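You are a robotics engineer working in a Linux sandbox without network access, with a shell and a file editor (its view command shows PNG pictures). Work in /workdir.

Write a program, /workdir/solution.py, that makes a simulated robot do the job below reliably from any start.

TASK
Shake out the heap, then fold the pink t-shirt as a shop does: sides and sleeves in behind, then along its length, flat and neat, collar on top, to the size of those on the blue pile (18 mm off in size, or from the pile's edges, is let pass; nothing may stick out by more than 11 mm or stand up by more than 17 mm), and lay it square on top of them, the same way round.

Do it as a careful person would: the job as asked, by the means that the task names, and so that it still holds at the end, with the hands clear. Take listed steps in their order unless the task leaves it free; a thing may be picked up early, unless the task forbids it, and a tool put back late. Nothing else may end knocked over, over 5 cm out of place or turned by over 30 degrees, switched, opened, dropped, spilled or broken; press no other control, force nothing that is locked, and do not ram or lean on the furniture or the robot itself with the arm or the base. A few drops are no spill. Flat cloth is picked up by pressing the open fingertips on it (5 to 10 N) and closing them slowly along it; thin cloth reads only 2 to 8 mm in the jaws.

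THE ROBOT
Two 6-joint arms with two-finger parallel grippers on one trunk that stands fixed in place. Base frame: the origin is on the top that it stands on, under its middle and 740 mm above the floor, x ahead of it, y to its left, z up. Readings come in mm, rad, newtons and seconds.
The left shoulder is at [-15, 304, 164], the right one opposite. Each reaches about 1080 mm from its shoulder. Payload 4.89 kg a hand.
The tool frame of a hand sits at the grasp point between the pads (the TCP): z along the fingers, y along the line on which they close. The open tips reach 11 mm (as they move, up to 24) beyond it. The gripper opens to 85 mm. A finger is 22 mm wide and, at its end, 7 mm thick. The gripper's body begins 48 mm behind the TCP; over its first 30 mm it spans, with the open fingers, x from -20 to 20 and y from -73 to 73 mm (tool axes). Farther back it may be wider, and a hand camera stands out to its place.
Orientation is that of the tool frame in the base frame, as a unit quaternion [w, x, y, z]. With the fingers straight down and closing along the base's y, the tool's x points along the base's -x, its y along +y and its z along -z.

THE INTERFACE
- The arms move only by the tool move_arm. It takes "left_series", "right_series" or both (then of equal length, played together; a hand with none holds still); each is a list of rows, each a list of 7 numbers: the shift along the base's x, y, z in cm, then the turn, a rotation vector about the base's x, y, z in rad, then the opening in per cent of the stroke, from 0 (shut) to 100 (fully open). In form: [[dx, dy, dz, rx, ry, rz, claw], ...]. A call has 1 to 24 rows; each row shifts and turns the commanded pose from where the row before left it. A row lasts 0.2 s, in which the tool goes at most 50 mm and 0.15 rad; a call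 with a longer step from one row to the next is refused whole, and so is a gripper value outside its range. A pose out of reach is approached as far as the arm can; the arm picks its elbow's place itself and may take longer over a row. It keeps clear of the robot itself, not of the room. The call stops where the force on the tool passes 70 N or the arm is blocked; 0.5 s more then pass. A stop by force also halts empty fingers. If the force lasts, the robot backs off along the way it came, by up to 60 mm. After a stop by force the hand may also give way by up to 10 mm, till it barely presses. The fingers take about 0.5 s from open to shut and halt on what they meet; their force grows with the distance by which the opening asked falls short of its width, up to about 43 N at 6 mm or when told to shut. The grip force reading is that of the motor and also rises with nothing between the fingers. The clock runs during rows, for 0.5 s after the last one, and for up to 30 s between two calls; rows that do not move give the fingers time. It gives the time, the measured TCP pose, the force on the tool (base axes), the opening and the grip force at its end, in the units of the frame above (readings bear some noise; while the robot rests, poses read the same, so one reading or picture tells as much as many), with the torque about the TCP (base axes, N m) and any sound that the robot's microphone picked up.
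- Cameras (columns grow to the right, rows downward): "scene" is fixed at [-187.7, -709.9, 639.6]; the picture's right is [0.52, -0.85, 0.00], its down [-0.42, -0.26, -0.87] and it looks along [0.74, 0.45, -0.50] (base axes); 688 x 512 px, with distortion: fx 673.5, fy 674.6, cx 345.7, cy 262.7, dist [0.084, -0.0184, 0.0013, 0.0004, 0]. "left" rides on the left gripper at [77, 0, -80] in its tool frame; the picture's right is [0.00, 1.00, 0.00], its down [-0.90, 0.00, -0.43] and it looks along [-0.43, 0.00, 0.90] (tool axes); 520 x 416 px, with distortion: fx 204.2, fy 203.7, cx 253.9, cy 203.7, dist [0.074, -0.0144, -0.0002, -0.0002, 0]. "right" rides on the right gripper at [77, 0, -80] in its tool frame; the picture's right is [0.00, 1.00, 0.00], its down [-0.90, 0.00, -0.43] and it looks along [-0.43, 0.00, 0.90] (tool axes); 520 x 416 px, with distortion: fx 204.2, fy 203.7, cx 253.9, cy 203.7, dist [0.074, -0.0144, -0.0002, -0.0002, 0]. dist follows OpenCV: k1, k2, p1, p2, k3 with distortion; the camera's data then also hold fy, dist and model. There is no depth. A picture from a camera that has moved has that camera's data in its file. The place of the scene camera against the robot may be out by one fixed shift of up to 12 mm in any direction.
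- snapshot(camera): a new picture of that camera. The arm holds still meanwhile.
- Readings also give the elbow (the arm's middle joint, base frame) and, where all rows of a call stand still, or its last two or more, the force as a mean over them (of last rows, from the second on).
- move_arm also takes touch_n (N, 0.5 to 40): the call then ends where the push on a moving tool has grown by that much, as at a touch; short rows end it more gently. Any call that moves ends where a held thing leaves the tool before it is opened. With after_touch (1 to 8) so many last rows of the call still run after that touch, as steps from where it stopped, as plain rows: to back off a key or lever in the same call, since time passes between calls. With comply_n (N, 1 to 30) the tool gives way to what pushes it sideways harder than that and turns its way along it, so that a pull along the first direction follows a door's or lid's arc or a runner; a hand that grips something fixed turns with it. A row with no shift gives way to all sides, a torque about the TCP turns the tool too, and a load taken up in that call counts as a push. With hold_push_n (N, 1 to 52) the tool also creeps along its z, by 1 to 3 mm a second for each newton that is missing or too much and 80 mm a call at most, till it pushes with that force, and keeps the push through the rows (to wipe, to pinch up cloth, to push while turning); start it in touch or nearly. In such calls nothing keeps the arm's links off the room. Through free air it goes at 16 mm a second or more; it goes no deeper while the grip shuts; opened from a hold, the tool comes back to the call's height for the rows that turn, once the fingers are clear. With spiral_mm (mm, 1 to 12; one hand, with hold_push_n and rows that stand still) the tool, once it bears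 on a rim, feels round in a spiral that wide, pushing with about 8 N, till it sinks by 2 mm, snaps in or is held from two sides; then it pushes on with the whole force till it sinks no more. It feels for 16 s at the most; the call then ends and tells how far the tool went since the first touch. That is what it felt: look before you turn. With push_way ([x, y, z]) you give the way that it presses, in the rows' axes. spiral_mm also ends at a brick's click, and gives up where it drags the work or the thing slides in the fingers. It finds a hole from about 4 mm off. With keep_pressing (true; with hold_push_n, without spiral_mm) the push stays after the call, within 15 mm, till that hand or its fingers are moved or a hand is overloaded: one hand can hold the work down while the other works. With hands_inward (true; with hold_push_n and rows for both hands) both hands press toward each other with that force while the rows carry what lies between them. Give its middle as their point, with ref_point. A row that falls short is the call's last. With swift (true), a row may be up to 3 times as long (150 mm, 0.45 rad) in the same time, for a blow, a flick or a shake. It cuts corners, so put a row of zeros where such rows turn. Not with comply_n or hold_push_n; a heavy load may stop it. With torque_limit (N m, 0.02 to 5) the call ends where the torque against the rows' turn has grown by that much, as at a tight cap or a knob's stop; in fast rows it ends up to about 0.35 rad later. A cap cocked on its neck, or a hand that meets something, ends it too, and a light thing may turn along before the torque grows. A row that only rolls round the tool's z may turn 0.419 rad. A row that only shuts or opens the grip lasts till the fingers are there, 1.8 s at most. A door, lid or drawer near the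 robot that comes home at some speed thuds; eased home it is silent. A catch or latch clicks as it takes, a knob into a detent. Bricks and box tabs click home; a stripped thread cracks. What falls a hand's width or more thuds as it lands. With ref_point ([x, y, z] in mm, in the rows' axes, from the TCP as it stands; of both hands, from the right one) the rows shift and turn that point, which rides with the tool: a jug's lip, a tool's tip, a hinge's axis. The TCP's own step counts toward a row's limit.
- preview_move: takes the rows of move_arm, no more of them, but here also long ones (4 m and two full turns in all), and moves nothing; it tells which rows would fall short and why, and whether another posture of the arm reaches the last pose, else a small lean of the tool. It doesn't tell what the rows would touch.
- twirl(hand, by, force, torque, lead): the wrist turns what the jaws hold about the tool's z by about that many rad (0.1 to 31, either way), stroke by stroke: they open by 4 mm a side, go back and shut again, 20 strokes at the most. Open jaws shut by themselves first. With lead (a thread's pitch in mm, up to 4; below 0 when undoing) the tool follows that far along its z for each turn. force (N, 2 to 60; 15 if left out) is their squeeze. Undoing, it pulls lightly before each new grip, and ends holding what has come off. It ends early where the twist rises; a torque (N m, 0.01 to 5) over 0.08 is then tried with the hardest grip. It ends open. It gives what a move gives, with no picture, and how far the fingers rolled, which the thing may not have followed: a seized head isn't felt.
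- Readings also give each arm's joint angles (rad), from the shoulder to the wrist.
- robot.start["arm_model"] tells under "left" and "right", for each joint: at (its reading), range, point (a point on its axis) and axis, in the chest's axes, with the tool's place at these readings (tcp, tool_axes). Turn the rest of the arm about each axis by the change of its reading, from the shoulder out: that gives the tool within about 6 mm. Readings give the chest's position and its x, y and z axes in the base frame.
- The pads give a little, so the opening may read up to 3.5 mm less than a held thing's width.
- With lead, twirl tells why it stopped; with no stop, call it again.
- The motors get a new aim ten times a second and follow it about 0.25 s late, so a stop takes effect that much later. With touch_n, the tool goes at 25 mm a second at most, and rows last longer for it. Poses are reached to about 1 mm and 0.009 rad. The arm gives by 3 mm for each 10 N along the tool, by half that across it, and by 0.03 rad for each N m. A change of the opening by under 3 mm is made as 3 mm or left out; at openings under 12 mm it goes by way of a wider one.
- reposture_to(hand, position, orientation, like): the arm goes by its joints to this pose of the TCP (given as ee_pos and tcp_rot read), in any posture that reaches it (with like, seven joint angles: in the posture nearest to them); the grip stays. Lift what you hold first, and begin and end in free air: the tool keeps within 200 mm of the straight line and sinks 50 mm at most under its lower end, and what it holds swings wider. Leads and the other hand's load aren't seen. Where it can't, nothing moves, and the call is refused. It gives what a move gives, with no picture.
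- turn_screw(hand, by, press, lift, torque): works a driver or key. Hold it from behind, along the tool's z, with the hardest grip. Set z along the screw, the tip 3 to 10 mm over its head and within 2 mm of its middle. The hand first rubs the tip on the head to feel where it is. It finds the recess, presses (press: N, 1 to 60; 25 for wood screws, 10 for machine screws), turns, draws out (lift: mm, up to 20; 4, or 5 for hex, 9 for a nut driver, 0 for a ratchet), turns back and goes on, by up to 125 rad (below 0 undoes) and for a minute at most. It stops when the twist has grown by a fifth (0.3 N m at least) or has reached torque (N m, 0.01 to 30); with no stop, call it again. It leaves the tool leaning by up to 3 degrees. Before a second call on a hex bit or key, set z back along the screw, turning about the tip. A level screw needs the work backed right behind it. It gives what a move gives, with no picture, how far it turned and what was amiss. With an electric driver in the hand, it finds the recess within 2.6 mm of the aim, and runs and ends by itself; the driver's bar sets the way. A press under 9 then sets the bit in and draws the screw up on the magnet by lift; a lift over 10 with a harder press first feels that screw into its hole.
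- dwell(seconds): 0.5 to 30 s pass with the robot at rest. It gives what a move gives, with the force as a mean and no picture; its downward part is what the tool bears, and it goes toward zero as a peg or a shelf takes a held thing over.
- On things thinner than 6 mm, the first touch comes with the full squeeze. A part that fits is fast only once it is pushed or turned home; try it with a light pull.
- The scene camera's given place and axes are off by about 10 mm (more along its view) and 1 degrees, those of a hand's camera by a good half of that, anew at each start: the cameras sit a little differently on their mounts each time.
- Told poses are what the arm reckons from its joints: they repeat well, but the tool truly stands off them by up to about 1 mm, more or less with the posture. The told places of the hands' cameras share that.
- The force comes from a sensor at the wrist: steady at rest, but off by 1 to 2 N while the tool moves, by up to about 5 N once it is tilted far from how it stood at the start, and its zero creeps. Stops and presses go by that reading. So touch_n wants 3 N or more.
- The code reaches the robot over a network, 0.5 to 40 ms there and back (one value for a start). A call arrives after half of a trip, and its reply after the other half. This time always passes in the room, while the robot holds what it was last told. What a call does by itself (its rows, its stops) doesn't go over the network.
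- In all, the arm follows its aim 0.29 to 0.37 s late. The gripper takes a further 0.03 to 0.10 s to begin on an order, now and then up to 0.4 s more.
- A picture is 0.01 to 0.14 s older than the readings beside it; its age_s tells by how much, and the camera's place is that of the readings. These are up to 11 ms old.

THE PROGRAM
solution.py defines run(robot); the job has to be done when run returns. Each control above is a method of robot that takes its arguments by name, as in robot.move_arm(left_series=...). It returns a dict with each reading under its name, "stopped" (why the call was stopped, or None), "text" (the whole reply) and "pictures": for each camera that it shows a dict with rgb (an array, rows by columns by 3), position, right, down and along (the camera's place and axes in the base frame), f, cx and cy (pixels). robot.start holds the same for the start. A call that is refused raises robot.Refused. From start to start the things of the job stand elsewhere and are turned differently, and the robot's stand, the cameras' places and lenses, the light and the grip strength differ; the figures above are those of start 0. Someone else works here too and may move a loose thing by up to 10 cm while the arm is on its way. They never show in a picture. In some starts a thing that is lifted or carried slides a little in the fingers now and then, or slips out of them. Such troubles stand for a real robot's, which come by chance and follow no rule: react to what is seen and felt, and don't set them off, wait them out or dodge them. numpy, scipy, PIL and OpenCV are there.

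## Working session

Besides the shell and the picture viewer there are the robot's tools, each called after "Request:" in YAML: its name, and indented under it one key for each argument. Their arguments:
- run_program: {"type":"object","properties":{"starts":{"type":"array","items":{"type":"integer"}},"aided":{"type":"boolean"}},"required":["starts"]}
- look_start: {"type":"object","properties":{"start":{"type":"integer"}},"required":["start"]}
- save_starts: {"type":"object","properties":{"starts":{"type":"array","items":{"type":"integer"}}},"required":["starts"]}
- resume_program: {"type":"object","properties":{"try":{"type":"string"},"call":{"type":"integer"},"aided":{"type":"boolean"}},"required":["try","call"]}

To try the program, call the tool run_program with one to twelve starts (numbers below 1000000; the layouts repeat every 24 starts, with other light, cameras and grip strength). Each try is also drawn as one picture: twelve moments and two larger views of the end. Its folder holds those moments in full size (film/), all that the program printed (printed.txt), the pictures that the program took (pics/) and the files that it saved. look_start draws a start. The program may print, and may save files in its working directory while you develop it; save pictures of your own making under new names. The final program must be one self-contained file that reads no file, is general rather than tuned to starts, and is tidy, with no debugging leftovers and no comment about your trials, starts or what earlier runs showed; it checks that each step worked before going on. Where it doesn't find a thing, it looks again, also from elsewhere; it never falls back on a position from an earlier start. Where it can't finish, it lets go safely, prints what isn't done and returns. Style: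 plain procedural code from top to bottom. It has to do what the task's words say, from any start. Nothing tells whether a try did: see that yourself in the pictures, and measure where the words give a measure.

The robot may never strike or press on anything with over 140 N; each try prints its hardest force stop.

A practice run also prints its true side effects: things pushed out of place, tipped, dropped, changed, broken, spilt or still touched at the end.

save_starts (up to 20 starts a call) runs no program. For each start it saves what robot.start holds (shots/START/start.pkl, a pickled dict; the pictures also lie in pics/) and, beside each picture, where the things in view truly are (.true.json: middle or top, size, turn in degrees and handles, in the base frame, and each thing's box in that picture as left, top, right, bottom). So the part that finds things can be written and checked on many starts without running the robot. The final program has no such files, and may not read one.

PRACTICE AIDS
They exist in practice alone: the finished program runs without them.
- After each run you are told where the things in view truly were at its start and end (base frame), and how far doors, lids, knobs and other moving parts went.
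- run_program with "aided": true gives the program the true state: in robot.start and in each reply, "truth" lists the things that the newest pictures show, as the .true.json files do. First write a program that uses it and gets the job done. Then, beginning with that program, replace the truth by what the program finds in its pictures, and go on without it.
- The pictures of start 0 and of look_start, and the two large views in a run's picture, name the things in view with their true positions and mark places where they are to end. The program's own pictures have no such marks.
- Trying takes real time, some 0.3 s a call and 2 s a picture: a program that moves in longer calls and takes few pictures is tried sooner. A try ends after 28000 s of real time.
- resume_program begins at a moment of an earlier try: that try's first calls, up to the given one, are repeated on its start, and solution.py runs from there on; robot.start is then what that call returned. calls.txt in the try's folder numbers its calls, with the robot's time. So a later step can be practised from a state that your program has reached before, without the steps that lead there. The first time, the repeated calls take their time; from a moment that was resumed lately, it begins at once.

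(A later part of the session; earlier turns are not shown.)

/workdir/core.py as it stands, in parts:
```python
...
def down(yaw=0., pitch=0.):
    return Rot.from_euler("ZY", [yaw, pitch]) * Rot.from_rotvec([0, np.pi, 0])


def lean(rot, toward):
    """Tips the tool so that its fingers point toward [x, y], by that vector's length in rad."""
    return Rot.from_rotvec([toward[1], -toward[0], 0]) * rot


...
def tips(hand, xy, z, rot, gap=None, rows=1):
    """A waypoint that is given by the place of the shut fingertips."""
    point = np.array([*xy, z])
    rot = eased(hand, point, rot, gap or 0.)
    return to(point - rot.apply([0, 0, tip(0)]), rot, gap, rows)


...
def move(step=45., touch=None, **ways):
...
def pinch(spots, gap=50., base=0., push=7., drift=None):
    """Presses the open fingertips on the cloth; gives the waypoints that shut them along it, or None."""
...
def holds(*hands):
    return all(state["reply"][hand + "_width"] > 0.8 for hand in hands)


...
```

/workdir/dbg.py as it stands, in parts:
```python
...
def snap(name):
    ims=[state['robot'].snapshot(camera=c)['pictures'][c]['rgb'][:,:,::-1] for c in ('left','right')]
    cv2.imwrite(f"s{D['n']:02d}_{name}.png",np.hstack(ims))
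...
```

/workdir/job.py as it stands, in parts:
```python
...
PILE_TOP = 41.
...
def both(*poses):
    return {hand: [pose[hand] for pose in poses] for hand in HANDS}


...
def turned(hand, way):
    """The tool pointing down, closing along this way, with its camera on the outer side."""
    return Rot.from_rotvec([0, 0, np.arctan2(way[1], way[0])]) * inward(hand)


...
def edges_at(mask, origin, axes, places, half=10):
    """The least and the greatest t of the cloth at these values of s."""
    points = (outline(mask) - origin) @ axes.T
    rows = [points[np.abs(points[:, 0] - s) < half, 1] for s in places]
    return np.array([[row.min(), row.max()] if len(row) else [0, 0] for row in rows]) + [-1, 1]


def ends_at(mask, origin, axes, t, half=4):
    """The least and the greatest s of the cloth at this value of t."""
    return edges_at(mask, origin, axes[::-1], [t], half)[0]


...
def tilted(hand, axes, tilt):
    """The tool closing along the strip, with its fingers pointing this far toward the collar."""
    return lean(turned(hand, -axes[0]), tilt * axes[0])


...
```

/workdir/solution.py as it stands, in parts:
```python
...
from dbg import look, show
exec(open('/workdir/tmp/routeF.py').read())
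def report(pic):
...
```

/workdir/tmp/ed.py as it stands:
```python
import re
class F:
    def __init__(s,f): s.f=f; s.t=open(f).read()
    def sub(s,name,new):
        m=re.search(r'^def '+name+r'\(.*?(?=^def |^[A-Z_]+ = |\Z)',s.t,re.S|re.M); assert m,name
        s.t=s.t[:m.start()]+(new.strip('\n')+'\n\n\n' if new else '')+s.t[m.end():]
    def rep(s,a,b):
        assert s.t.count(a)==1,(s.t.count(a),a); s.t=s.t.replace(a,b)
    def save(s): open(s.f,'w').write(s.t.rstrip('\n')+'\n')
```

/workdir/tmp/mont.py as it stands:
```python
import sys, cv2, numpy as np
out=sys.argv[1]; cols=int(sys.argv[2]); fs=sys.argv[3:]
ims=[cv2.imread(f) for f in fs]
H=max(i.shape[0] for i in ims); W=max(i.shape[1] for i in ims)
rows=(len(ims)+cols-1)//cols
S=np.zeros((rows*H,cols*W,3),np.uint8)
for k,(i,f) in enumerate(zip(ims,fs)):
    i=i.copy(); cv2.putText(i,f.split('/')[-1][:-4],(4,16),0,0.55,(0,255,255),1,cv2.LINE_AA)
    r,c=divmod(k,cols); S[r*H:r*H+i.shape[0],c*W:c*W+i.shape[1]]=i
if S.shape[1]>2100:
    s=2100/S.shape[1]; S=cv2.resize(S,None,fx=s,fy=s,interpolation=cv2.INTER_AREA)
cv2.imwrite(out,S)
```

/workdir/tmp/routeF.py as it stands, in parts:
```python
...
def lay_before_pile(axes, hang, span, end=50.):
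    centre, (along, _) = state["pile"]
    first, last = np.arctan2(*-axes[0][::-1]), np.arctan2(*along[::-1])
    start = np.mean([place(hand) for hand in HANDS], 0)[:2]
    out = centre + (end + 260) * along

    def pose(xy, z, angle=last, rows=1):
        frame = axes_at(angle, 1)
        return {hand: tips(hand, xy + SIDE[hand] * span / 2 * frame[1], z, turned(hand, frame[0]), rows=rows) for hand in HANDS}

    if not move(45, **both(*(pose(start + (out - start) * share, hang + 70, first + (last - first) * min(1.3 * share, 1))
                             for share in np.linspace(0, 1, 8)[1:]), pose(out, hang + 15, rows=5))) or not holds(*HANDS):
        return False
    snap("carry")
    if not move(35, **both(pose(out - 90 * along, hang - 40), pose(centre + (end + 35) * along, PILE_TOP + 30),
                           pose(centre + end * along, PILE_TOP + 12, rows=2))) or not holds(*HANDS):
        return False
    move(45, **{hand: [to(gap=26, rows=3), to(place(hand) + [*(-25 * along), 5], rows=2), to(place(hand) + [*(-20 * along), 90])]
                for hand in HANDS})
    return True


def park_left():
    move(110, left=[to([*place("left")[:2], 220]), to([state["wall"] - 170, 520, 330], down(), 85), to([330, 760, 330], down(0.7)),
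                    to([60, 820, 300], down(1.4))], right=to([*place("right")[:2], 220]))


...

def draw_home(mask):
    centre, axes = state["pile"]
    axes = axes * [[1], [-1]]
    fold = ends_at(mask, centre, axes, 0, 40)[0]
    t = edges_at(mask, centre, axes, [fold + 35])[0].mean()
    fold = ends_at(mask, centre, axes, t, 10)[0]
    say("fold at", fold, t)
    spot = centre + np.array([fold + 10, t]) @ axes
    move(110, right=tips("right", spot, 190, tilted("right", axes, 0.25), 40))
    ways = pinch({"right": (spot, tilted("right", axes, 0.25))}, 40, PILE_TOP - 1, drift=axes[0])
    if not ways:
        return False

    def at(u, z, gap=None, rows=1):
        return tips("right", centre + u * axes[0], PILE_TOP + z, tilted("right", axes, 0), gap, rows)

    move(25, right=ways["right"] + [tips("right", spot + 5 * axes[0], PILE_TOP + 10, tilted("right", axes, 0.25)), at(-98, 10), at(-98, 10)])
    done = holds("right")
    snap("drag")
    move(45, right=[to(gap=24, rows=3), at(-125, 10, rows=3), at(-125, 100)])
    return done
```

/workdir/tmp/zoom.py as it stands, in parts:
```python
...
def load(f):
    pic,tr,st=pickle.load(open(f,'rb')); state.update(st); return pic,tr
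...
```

```bash
cd /workdir; ls runs/041_start11; cut -c1-230 runs/041_start11/log.txt | head -24; python3 tmp/mont.py tmp/m.png 3 runs/041_start11/s*carry.png runs/041_start11/c*before.png runs/041_start11/c*side.png
```

```text
c42_before.png
c43_result.png
c44_side.png
c45_result.png
c46_side.png
calls.txt
film
film.png
log.txt
p41.pkl
p42.pkl
p43.pkl
p44.pkl
p45.pkl
p46.pkl
pics
printed.txt
s41_carry.png
solution.py
TRUTH 41 {'centre': [289.0, -114.0, 10.0], 'top_z': 31.0, 'own_corners': [[311.0, 13.0, 12.0], [210.0, -8.0, 5.0], [338.0, -77.0, 9.0], [238.0, -113.0, 11.0]], 'lies_open': 0.28, 'neck': [252.0, 2.0, 2.0]}
[9s t=204.7] L[ 388 -156  213] F[ 0.2 -0.3 -0.4] w40.0 g0.0 R[ 240 -271  212] F[-0.2  0.8  0. ] w40.4 g0.1 
[11s t=206.0] L[ 390 -199   52] F[-0.4 -0.1  0.5] w40.0 g0.0 R[ 240 -236   53] F[-0.5  0.6 -0.1] w40.4 g0.1 
[21s t=207.1] L[ 390 -198   28] F[-0.8  0.4  1.7] w40.0 g0.0 R[ 240 -236   28] F[-2.1  0.6  4.4] w40.4 g0.5 
[97s t=211.2] L[358 -77 310] F[ 0.3 -0.7 -0.6] w7.6 g27.5 R[ 205 -116  309] F[-0.4  0.1 -0.7] w6.5 g26.6 
[149s t=215.3] L[502 166 255] F[-0.5 -1.   0.3] w7.2 g26.2 R[448  16 254] F[0.6 0.6 0.6] w6.5 g26.4 
[196s t=218.4] L[262 253  79] F[ 4.2 -2.5  6.9] w7.2 g27.3 R[204 105  78] F[ 3.5 -1.3  6. ] w6.8 g28.1 
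[231s t=221.8] L[241 260 166] F[ 0.5  0.2 -0.3] w26.4 g0.1 R[185 112 166] F[ 0.3  0.8 -0.5] w26.4 g0.0 
[233s t=225.3] L[ 60 820 300] F[ 0.  -0.5  0.3] w85.2 g0.0 R[185 112 220] F[ 0.4  0.4 -0.1] w26.4 g0.1 
[236s t=227.2] L[ 60 820 300] F[ 0.7 -0.4  0.4] w85.2 g0.0 R[370 177 294] F[-0.7  1.1  0.1] w85.2 g0.1 
TRUTH 42 {'centre': [311.0, 151.0, 34.0], 'top_z': 70.0, 'own_corners': [[429.0, 187.0, 6.0], [375.0, 55.0, 10.0], [362.0, 179.0, 14.0], [330.0, 117.0, 5.0]], 'lies_open': 0.28, 'neck': [421.0, 99.0, 2.0]}
[239s t=229.5] L[ 60 820 300] F[ 0.8 -0.5  0.3] w85.2 g0.1 R[295 183 256] F[0.9 0.1 1.9] w39.6 g0.0 ['right hand out of reach, approached as far as the arm can: row 7 (row 7: the arm would meet the other arm; short by 7.0 mm and 0
[240s t=230.4] L[ 60 820 300] F[ 0.6 -0.3  0.3] w85.2 g0.0 R[295 183 256] F[0.9 0.3 2.1] w39.6 g0.1 ['right hand out of reach, approached as far as the arm can: row 1 (row 1: the arm would meet the other arm; short by 16.0 mm and 
[241s t=232.7] L[ 60 820 300] F[ 0.6 -0.6  0.3] w85.2 g0.1 R[279 176 296] F[ 0.   1.2 -0.8] w85.2 g0.3 
TRUTH 43 {'centre': [311.0, 151.0, 34.0], 'top_z': 70.0, 'own_corners': [[429.0, 187.0, 6.0], [375.0, 55.0, 10.0], [362.0, 179.0, 14.0], [330.0, 117.0, 5.0]], 'lies_open': 0.28, 'neck': [421.0, 99.0, 2.0]}
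[244s t=235.4] L[ 60 820 300] F[ 0.9 -0.5  0.2] w85.2 g0.0 R[ 353 -134  131] F[-0.4  1.9 -1.9] w85.2 g0.0 
TRUTH 44 {'centre': [311.0, 151.0, 34.0], 'top_z': 70.0, 'own_corners': [[429.0, 187.0, 6.0], [375.0, 55.0, 10.0], [362.0, 179.0, 14.0], [330.0, 117.0, 5.0]], 'lies_open': 0.28, 'neck': [421.0, 99.0, 2.0]}
[247s t=237.0] L[ 60 820 300] F[ 0.5 -0.2  0.5] w85.2 g0.0 R[ 353 -134  261] F[-0.2 -0.3 -0.6] w85.2 g0.0 
[254s t=242.8] L[ 60 819 300] F[ 0.7 -0.4  0.3] w85.2 g0.1 R[117 143  88] F[0.4 0.1 1.2] w36.4 g0.0 
[265s t=248.3] L[ 60 820 300] F[ 0.2 -0.6  0.6] w85.2 g0.1 R[202 189 111] F[-0.2 -0.8 -0.1] w36.4 g0.0 
[334s t=254.5] L[ 60 820 300] F[ 0.5 -0.4  0.5] w85.2 g0.0 R[275 200 112] F[-0.2  0.  -0.1] w36.4 g0.0 
[362s t=256.6] L[ 60 820 300] F[ 0.4 -0.6  0.8] w85.2 g0.0 R[287 234 192] F[-0.7  0.4  0.2] w36.4 g0.0 
[363s t=257.9] L[ 60 819 300] F[ 0.7 -0.6  0.5] w85.2 g0.0 R[279 176 295] F[-0.2  1.3 -0.8] w85.2 g0.1 
TRUTH 45 {'centre': [312.0, 150.0, 33.0], 'top_z': 69.0, 'own_corners': [[430.0, 188.0, 6.0], [375.0, 54.0, 9.0], [363.0, 179.0, 12.0], [331.0, 117.0, 5.0]], 'lies_open': 0.28, 'neck': [422.0, 97.0, 2.0]}
```

View /workdir/tmp/m.png

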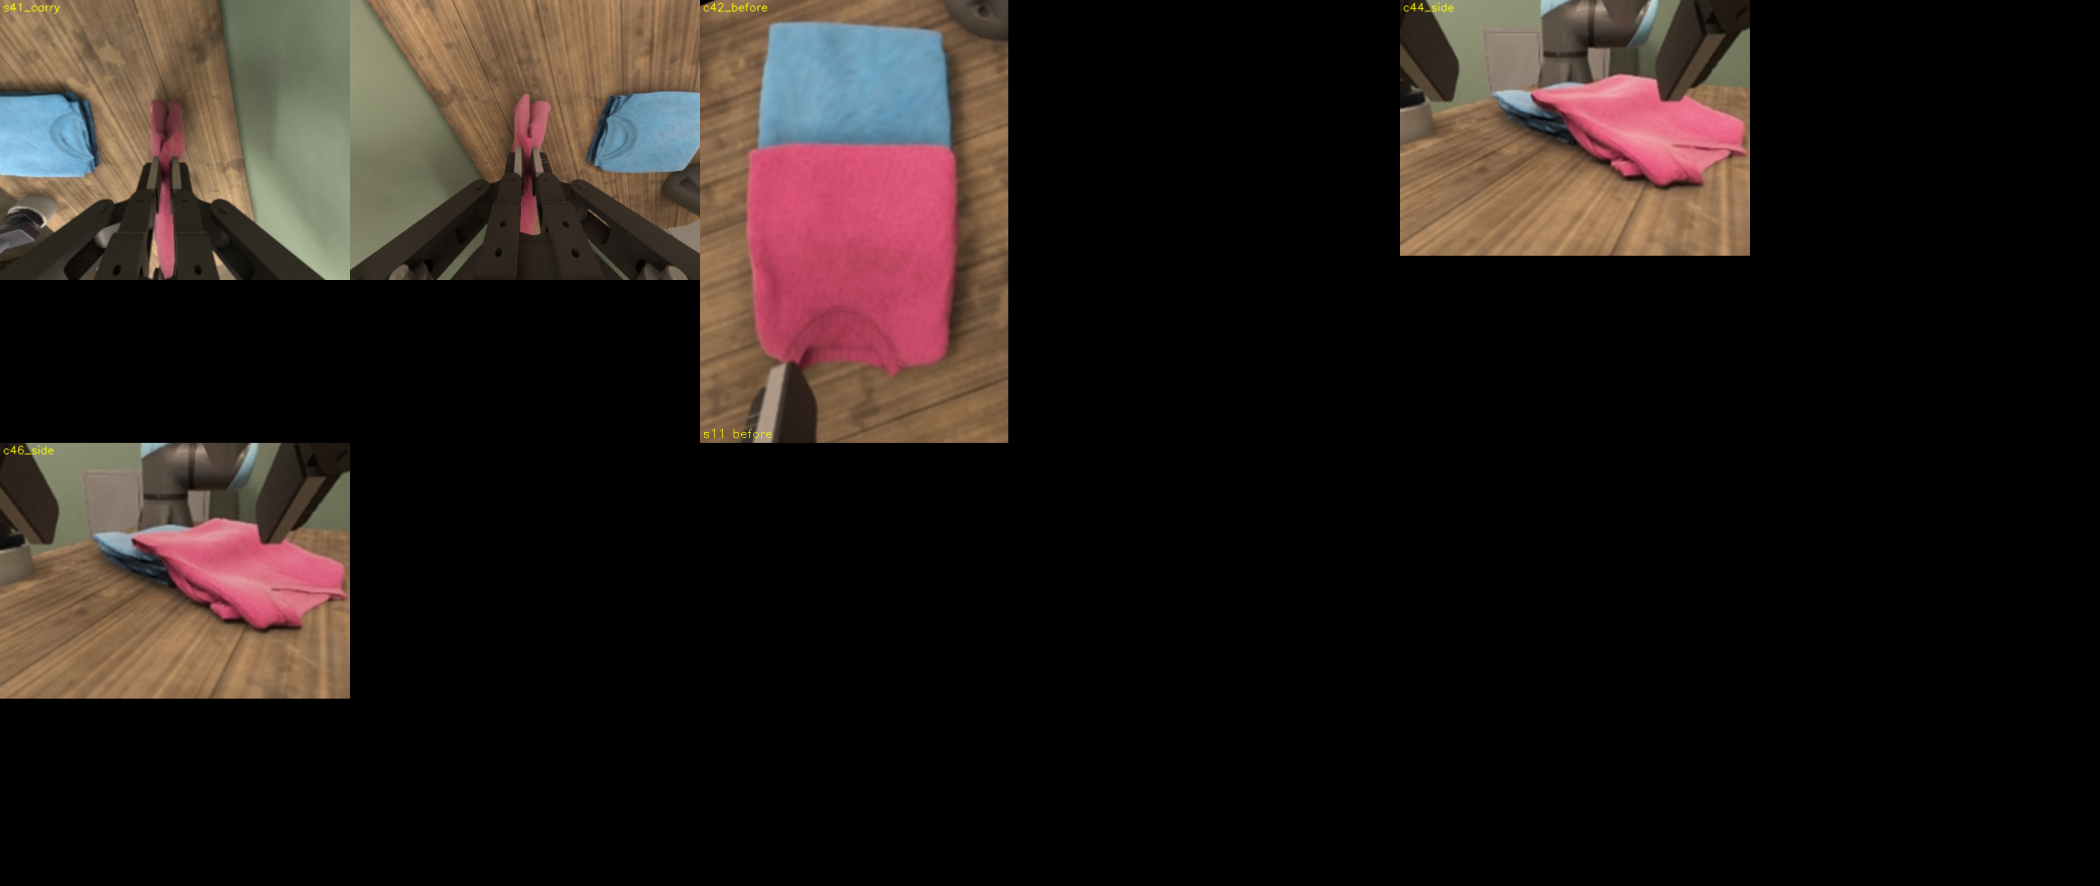

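```bash
cd /workdir; python3 - <<'EOF'
import sys; sys.path.insert(0,'tmp')
from ed import F
f=F('tmp/routeF.py')
f.rep("to([60, 820, 300], down(1.4))]","to([60, 800, 300], down(1.4)), to([-110, 770, 280], down(1.7))]")
f.rep('tips("right", spot, 190, tilted("right", axes, 0.25), 40)','[tips("right", spot + 60 * axes[0] - [0, 60], 170, tilted("right", axes, 0), 40), tips("right", spot, 130, tilted("right", axes, 0.1))]')
f.rep("PILE_TOP + 30),","PILE_TOP + 36),")
f.rep("PILE_TOP + 12, rows=2","PILE_TOP + 17, rows=2")
f.save()
EOF
sed -i "s/    park_left()/    park_left(); print(state['reply']['left_elbow']); snap('park')/" solution.py
```

```text
(no output)
```

Request:
resume_program:
  try: "035_start11"
  call: 96
  aided: true

```text
start 11: the program ran to its end; ended at 263 s after 43 calls; force stops 0; side effects: none; picture: runs/042_start11/film.png
truly, at the start (base frame, mm): pink t-shirt middle [415.0, -355.0, 35.0], its own corners (two of the hem, then the upper outer ends) [[340.0, -383.0, 2.0], [402.0, -336.0, 1.0], [470.0, -439.0, 1.0], [330.0, -312.0, 3.0]], the middle of its top edge [521.0, -366.0, 2.0], 18% lying open
truly, at the end (base frame, mm): pink t-shirt middle [314.0, 150.0, 33.0], its own corners (two of the hem, then the upper outer ends) [[431.0, 202.0, 7.0], [381.0, 48.0, 11.0], [363.0, 170.0, 18.0], [342.0, 124.0, 5.0]], the middle of its top edge [423.0, 89.0, 2.0], 29% lying open; folded blue t-shirt middle [183.0, 198.0, 31.0], turned -110.0 degrees; folded blue t-shirt middle [194.0, 199.0, 10.0], turned -113.0 degrees
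True
225.6 ['left hand out of reach, approached as far as the arm can: row 22 (row 22: joint 6 at its end (1 is at the shoulder); short by 5.0 mm and 0.175 rad)']
[138.0, 303.1, 565.1]
228 fold at 21.032199214094913 1.3570316152382347
231.2 ['right hand out of reach, approached as far as the arm can: row 14 (row 14: joint 6 at its end (1 is at the shoulder); short by 11.0 mm and 0.314 rad)']
232.1 ['right hand out of reach, approached as far as the arm can: row 1 (row 1: joint 6 at its end (1 is at the shoulder); short by 22.0 mm and 0.087 rad)']
False
   top 72.0
236 low [144.7  -1.4] high [129.1  -0.1] size [228.4 216.2] angle -0.6
240 pats 11
   top 71.0
260 low [146.3  -3.1] high [131.   -0.1] size [229.1 217. ] angle 1.6
```

```bash
cd /workdir; d=runs/042_start11; cut -c1-230 $d/log.txt | sed -n 7,24p; python3 tmp/mont.py tmp/m.png 4 $d/s*drag.png $d/s*park.png $d/c*before.png $d/c*result.png $d/c*side.png
```

```text
[145s t=218.1] L[260 253  82] F[ 1.7 -1.9  2.7] w6.8 g27.5 R[204 105  81] F[2.  0.4 2.2] w6.5 g24.4 
[164s t=220.5] L[241 260 171] F[ 0.  -0.4 -0.5] w25.6 g0.1 R[185 111 171] F[-0.6  0.1 -0.3] w25.6 g0.0 
[168s t=225.6] L[ -6 788 292] F[0.7 0.1 0.6] w84.8 g0.0 R[185 112 219] F[ 0.8 -0.2 -0.2] w25.6 g0.1 ['left hand out of reach, approached as far as the arm can: row 22 (row 22: joint 6 at its end (1 is at the shoulder); short by 5.
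[172s t=227.6] L[ -6 788 292] F[0.1 0.1 0.5] w84.8 g0.2 R[370 177 295] F[-1.   0.9  0.2] w84.8 g0.2 
TRUTH 42 {'centre': [312.0, 151.0, 34.0], 'top_z': 72.0, 'own_corners': [[431.0, 201.0, 7.0], [381.0, 48.0, 10.0], [362.0, 170.0, 19.0], [341.0, 124.0, 5.0]], 'lies_open': 0.29, 'neck': [422.0, 90.0, 2.0]}
[176s t=231.2] L[ -6 788 292] F[ 0.3 -0.1  0.6] w84.8 g0.1 R[275 111 201] F[ 0.2 -0.4  0.1] w40.0 g0.0 ['right hand out of reach, approached as far as the arm can: row 14 (row 14: joint 6 at its end (1 is at the shoulder); short b
[177s t=232.1] L[ -6 788 292] F[0.6 0.  0.8] w84.8 g0.0 R[253 134 181] F[ 0.3 -0.1  0.8] w40.0 g0.0 ['right hand out of reach, approached as far as the arm can: row 1 (row 1: joint 6 at its end (1 is at the shoulder); short by 22.
[181s t=235.6] L[ -6 788 292] F[ 0.5 -0.1  0.5] w84.8 g0.0 R[279 177 295] F[-0.5  1.2 -0.6] w85.2 g0.0 
TRUTH 43 {'centre': [312.0, 151.0, 34.0], 'top_z': 72.0, 'own_corners': [[431.0, 201.0, 7.0], [381.0, 48.0, 10.0], [362.0, 170.0, 19.0], [341.0, 124.0, 5.0]], 'lies_open': 0.29, 'neck': [422.0, 90.0, 2.0]}
[184s t=238.4] L[ -6 788 292] F[0.5 0.3 0.2] w84.8 g0.1 R[ 354 -133  130] F[-0.5  1.4 -1.4] w85.2 g0.1 
TRUTH 44 {'centre': [312.0, 151.0, 34.0], 'top_z': 72.0, 'own_corners': [[431.0, 201.0, 7.0], [381.0, 48.0, 10.0], [362.0, 170.0, 19.0], [341.0, 124.0, 5.0]], 'lies_open': 0.29, 'neck': [422.0, 90.0, 2.0]}
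[188s t=240.0] L[ -6 788 292] F[0.1 0.  0.8] w84.8 g0.1 R[ 353 -133  260] F[-0.1  0.2 -0.2] w85.2 g0.1 
[195s t=245.8] L[ -6 788 292] F[ 0.3 -0.1  0.5] w84.8 g0.0 R[117 144  88] F[0.4 0.2 1. ] w36.4 g0.1 
[213s t=251.2] L[ -6 788 292] F[0.3 0.1 0.4] w84.8 g0.0 R[202 190 111] F[-0.1  0.2  0.3] w36.4 g0.0 
[268s t=256.8] L[ -6 788 292] F[ 0.2 -0.2  0.3] w84.8 g0.1 R[275 201 111] F[-0.5  0.1  0.1] w36.4 g0.0 
[287s t=258.9] L[ -6 788 292] F[ 0.4 -0.3  0.4] w84.8 g0.1 R[288 235 191] F[ 0.2 -0.2 -0.2] w36.4 g0.1 
[289s t=260.4] L[ -6 788 292] F[ 0.5 -0.1  0.3] w84.8 g0.0 R[279 176 295] F[ 0.6  1.8 -0.4] w84.8 g0.1 
TRUTH 45 {'centre': [314.0, 150.0, 33.0], 'top_z': 71.0, 'own_corners': [[431.0, 202.0, 7.0], [381.0, 48.0, 11.0], [363.0, 170.0, 18.0], [342.0, 124.0, 5.0]], 'lies_open': 0.29, 'neck': [423.0, 89.0, 2.0]}[ WARN:0@0.009] global loadsave.cpp:275 findDecoder imread_('runs/042_start11/s*drag.png'): can't open/read file: check file path/integrity
Traceback (most recent call last):
  File "/workdir/tmp/mont.py", line 4, in <module>
    H=max(i.shape[0] for i in ims); W=max(i.shape[1] for i in ims)
  File "/workdir/tmp/mont.py", line 4, in <genexpr>
    H=max(i.shape[0] for i in ims); W=max(i.shape[1] for i in ims)
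          ^^^^^^^
AttributeError: 'NoneType' object has no attribute 'shape'
```

View /workdir/tmp/m.png

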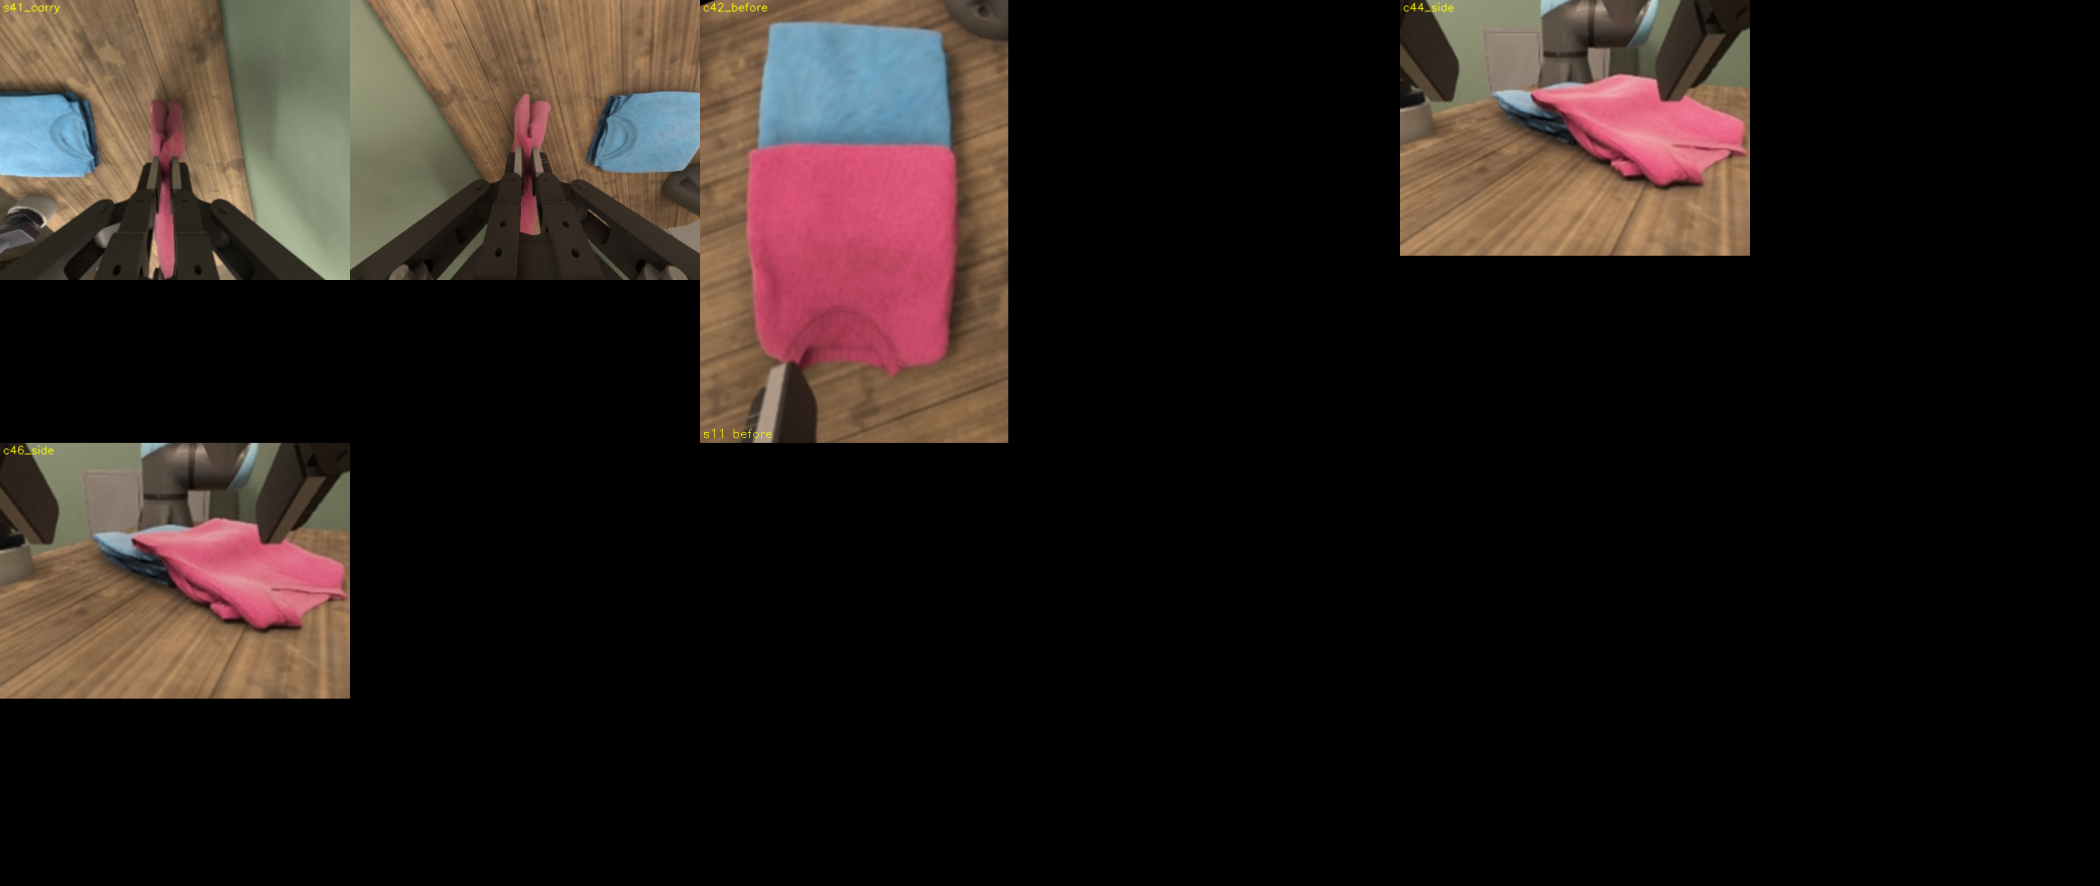

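```bash
cd /workdir; d=runs/042_start11; python3 - <<'EOF'
import cv2,numpy as np,glob
d='/workdir/runs/042_start11/'
im=cv2.imread(d+'s41_carry.png'); a=cv2.resize(np.hstack([im[120:330,190:320],im[120:330,710:840]]),None,fx=3,fy=3,interpolation=cv2.INTER_CUBIC)
cv2.imwrite('/workdir/tmp/m2.png',a)
EOF
python3 tmp/mont.py tmp/m.png 3 tmp/m2.png $d/s*park.png $d/c*before.png $d/c44_side.png $(ls $d/film/*.png | tail -4 | head -2)
```

```text
(no output)
```

View /workdir/tmp/m.png

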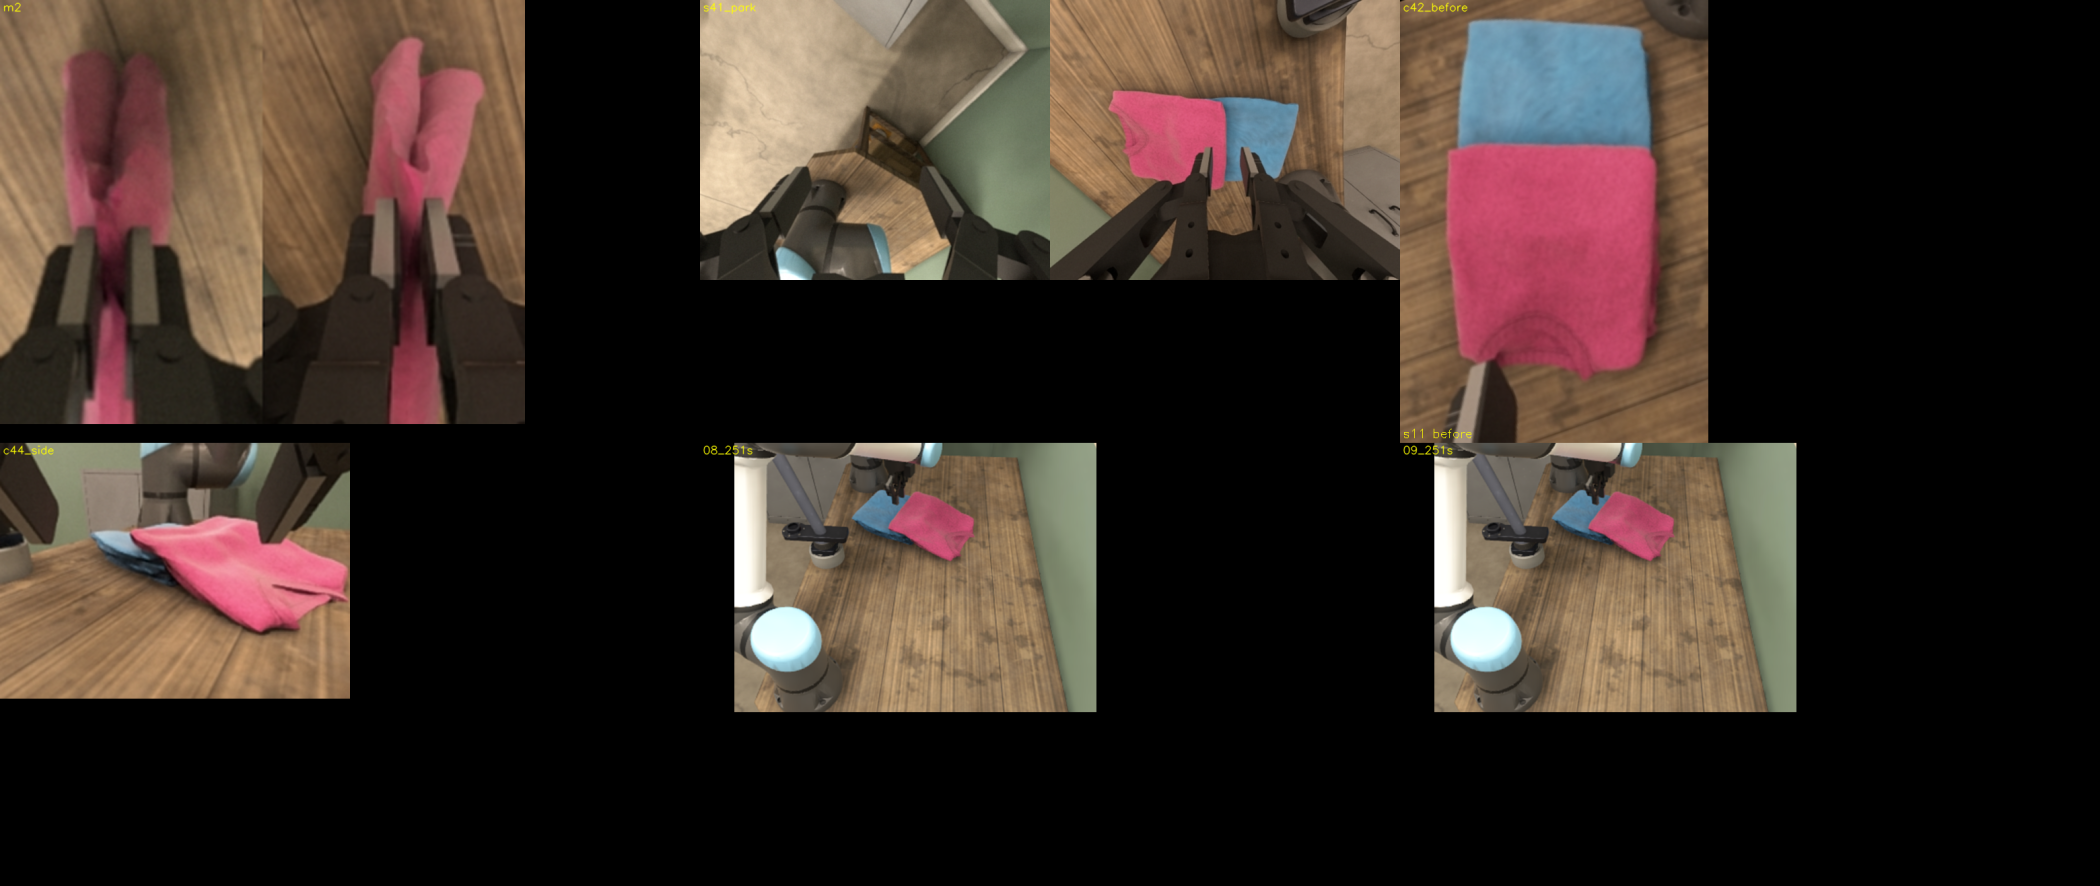

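```bash
cd /workdir; python3 - <<'EOF'
import sys; sys.path.insert(0,'tmp')
from ed import F
f=F('tmp/routeF.py')
f.rep("to([-110, 770, 280], down(1.7))","to([-110, 770, 280])")
f.sub('draw_home','''
def draw_home(mask):
    centre, axes = state["pile"]
    fold = ends_at(mask, centre, axes, 0, 40)[0]
    t = edges_at(mask, centre, axes, [fold + 35])[0].mean()
    fold = ends_at(mask, centre, axes, t, 10)[0]
    say("fold at", fold, t)
    upright = turned("right", axes[0])
    slanted = lean(upright, 0.25 * axes[0])

    def at(u, t, z, rot=upright, gap=None, rows=1):
        return tips("right", centre + np.array([u, t]) @ axes, PILE_TOP + z, rot, gap, rows)

    move(110, right=[at(fold + 70, -60, 140, gap=40), at(fold + 10, t, 80)])
    ways = pinch({"right": (centre + np.array([fold + 10, t]) @ axes, slanted)}, 40, PILE_TOP - 1, drift=axes[0])
    if not ways:
        return False
    move(25, right=ways["right"] + [at(fold + 20, t, 12, slanted), at(-98, 0, 12), at(-98, 0, 12)])
    done = holds("right")
    snap("drag")
    move(45, right=[to(gap=24, rows=3), at(-120, 0, 14, rows=3), at(-120, 0, 100)])
    return done
''')
f.rep('''move(45, **both(*(pose(start''','''move(70, **both(*(pose(start''')
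f.rep("np.linspace(0, 1, 8)[1:]), pose(out, hang + 15, rows=5)","np.linspace(0, 1, 7)[1:]), pose(out, hang + 15, rows=2)")
f.rep('    snap("carry")\n','')
f.save()
EOF
sed -i "s/; snap('park')//" solution.py
```

```text
(no output)
```

Request:
resume_program:
  try: "035_start11"
  call: 96
  aided: true

```text
start 11: the program ran to its end; ended at 265 s after 44 calls; force stops 0; side effects: none; picture: runs/043_start11/film.png
truly, at the start (base frame, mm): pink t-shirt middle [415.0, -355.0, 35.0], its own corners (two of the hem, then the upper outer ends) [[340.0, -383.0, 2.0], [402.0, -336.0, 1.0], [470.0, -439.0, 1.0], [330.0, -312.0, 3.0]], the middle of its top edge [521.0, -366.0, 2.0], 18% lying open
truly, at the end (base frame, mm): pink t-shirt middle [185.0, 191.0, 50.0], its own corners (two of the hem, then the upper outer ends) [[312.0, 229.0, 40.0], [259.0, 83.0, 32.0], [241.0, 219.0, 53.0], [227.0, 157.0, 47.0]], the middle of its top edge [283.0, 127.0, 23.0], 29% lying open; folded blue t-shirt middle [193.0, 200.0, 10.0], turned -113.0 degrees; folded blue t-shirt middle [162.0, 205.0, 31.0], turned -111.0 degrees
True
[154.0, 340.1, 571.0]
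225 fold at 21.371582566277457 -1.529288999814007
True
   top 77.0
238 low [ -2.6 -13.2] high [5.8 1.1] size [252.2 229.1] angle -0.2
242 pats 11
   top 73.0
263 low [  3.8 -17.5] high [7.8 1.4] size [245.7 234.2] angle -2.8
```

```bash
cd /workdir; d=runs/043_start11; cut -c1-230 $d/log.txt | sed -n 7,24p; rm tmp/m.png; python3 tmp/mont.py tmp/m.png 3 $d/s*.png $d/c*before.png $d/c*result.png $d/c*side.png
```

```text
[119s t=216.9] L[260 253  83] F[ 1.8 -1.1  2.6] w6.8 g27.2 R[204 105  82] F[ 2.  -0.5  2.1] w6.5 g27.0 
[141s t=219.2] L[241 260 171] F[ 0.2 -0.1 -0.3] w25.9 g0.0 R[185 111 170] F[-0.4  0.6 -0.3] w26.4 g0.0 
[145s t=223.2] L[-110  769  280] F[-0.4 -0.3 -0.3] w85.2 g0.0 R[184 112 220] F[-0.1 -0.3 -0.3] w26.4 g0.1 
[148s t=225.1] L[-110  769  280] F[ 0.2 -0.4 -0.7] w85.2 g0.1 R[370 177 294] F[-0.6  0.5  0.2] w85.2 g0.1 
TRUTH 42 {'centre': [310.0, 151.0, 33.0], 'top_z': 71.0, 'own_corners': [[425.0, 198.0, 5.0], [379.0, 49.0, 1.0], [359.0, 183.0, 12.0], [338.0, 122.0, 5.0]], 'lies_open': 0.29, 'neck': [421.0, 93.0, 2.0]}
[151s t=227.1] L[-110  769  280] F[ 0.4 -0.1 -0.3] w85.2 g0.0 R[213 185 143] F[ 0.1 -0.3  0.9] w40.4 g0.0 
[152s t=228.2] L[-110  769  280] F[ 0.3 -0.4 -0.3] w85.2 g0.2 R[208 187  92] F[ 0.2 -0.3  0.8] w40.4 g0.1 
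[159s t=229.3] L[-110  769  280] F[ 0.1 -0.2 -0.4] w85.2 g0.0 R[208 188  68] F[ 0.3 -0.3  2. ] w40.4 g0.1 
[212s t=233.5] L[-110  769  280] F[ 0.3 -0.3 -0.3] w85.2 g0.0 R[ 92 231  76] F[ 1.1 -0.8  0.6] w4.0 g32.8 
[238s t=236.1] L[-110  769  280] F[ 0.3 -0.3 -0.5] w85.2 g0.1 R[ 72 239 164] F[-0.5 -0.1  0.5] w24.0 g0.0 
[241s t=238.0] L[-110  769  280] F[ 0.4 -0.1 -0.3] w85.2 g0.0 R[280 177 294] F[-0.3  1.  -0.1] w85.2 g0.0 
TRUTH 43 {'centre': [183.0, 196.0, 52.0], 'top_z': 77.0, 'own_corners': [[311.0, 230.0, 42.0], [260.0, 87.0, 48.0], [239.0, 223.0, 54.0], [225.0, 161.0, 47.0]], 'lies_open': 0.29, 'neck': [284.0, 132.0, 29.0]}
[245s t=240.8] L[-110  769  280] F[ 0.2  0.  -0.4] w85.2 g0.1 R[ 355 -133  130] F[ 0.4  1.6 -2.2] w85.2 g0.2 
TRUTH 44 {'centre': [183.0, 196.0, 52.0], 'top_z': 77.0, 'own_corners': [[311.0, 230.0, 42.0], [260.0, 87.0, 48.0], [239.0, 223.0, 54.0], [225.0, 161.0, 47.0]], 'lies_open': 0.29, 'neck': [284.0, 132.0, 29.0]}
[248s t=242.3] L[-110  769  280] F[ 0.2  0.1 -0.3] w85.2 g0.0 R[ 355 -132  260] F[-0.1  0.   0.1] w85.2 g0.1 
[270s t=248.1] L[-110  769  280] F[ 0.2  0.  -0.4] w85.2 g0.2 R[118 144  87] F[-0.5 -0.5  0.9] w36.0 g0.1 
[310s t=253.6] L[-110  769  280] F[-0.2 -0.1 -0.2] w85.2 g0.2 R[203 190 110] F[-0.7 -0.3 -0.1] w36.0 g0.1 
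[347s t=259.1] L[-110  769  280] F[ 0.6  0.  -0.2] w85.2 g0.1 R[276 202 111] F[-0.7 -0.1 -0.1] w36.0 g0.1 
```

View /workdir/tmp/m.png

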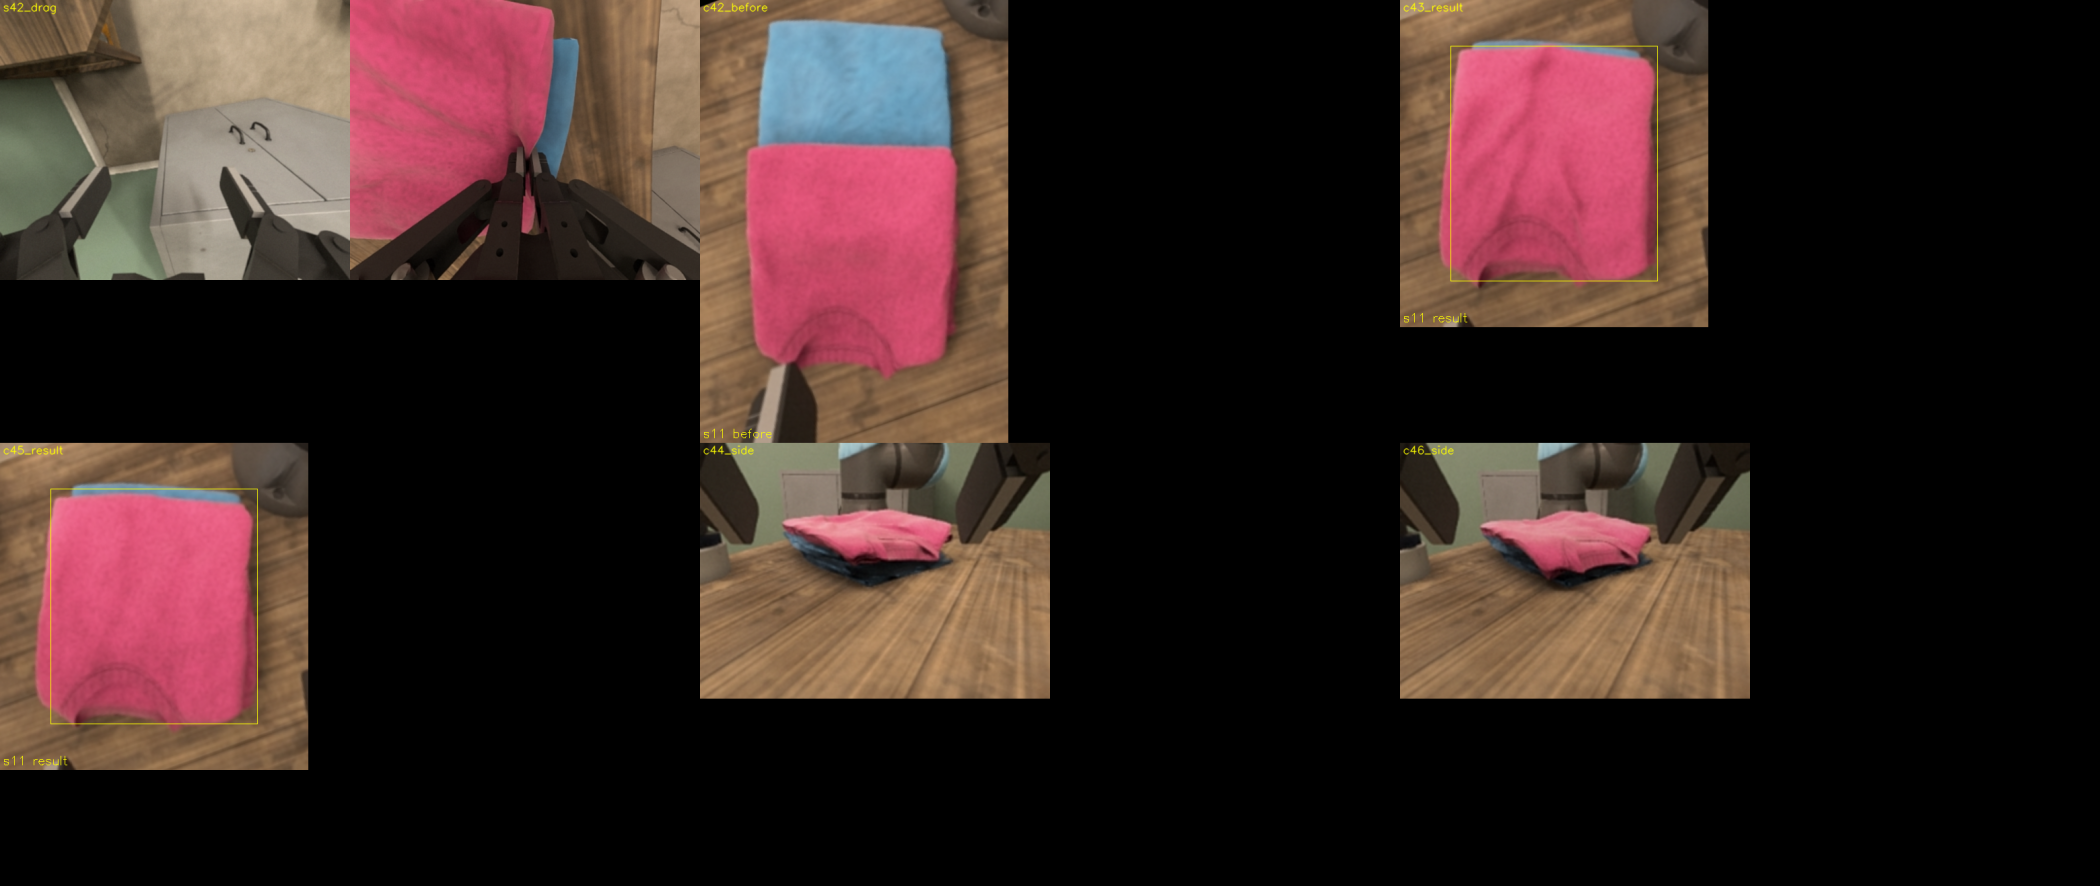

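```bash
cd /workdir; rm tmp/m.png; ls runs/035_start9/pics | head -12; python3 - <<'EOF'
import pickle,cv2,numpy as np
ims=[]
for s in (9,16,3):
    for k in (5,7,3):
        pic=pickle.load(open(f'/workdir/runs/035_start{s}/p{k:02d}.pkl','rb'))[0]
        ims.append(pic['rgb'][:,:,::-1]); print(s,k,pic['hand'],np.round(pic['position']))
    ims.append(cv2.resize(cv2.imread(f'/workdir/shots/{s}/pics/000_scene.png'),(520,416)))
cv2.imwrite('/workdir/tmp/m.png',np.vstack([np.hstack(ims[i:i+4]) for i in (0,4,8)]))
EOF
```

```text
000_left.json
000_left.png
000_right.json
000_right.png
000_scene.json
000_scene.png
003_left.json
003_left.png
004_right.json
004_right.png
006_left.json
006_left.png
9 5 left [250. 170. 364.]
9 7 left [344. 112. 328.]
9 3 left [344. 180. 636.]
16 5 left [250. 171. 363.]
16 7 left [343. 111. 328.]
16 3 left [345. 180. 636.]
3 5 left [250. 170. 364.]
3 7 left [344. 112. 328.]
3 3 left [345. 180. 637.]
```

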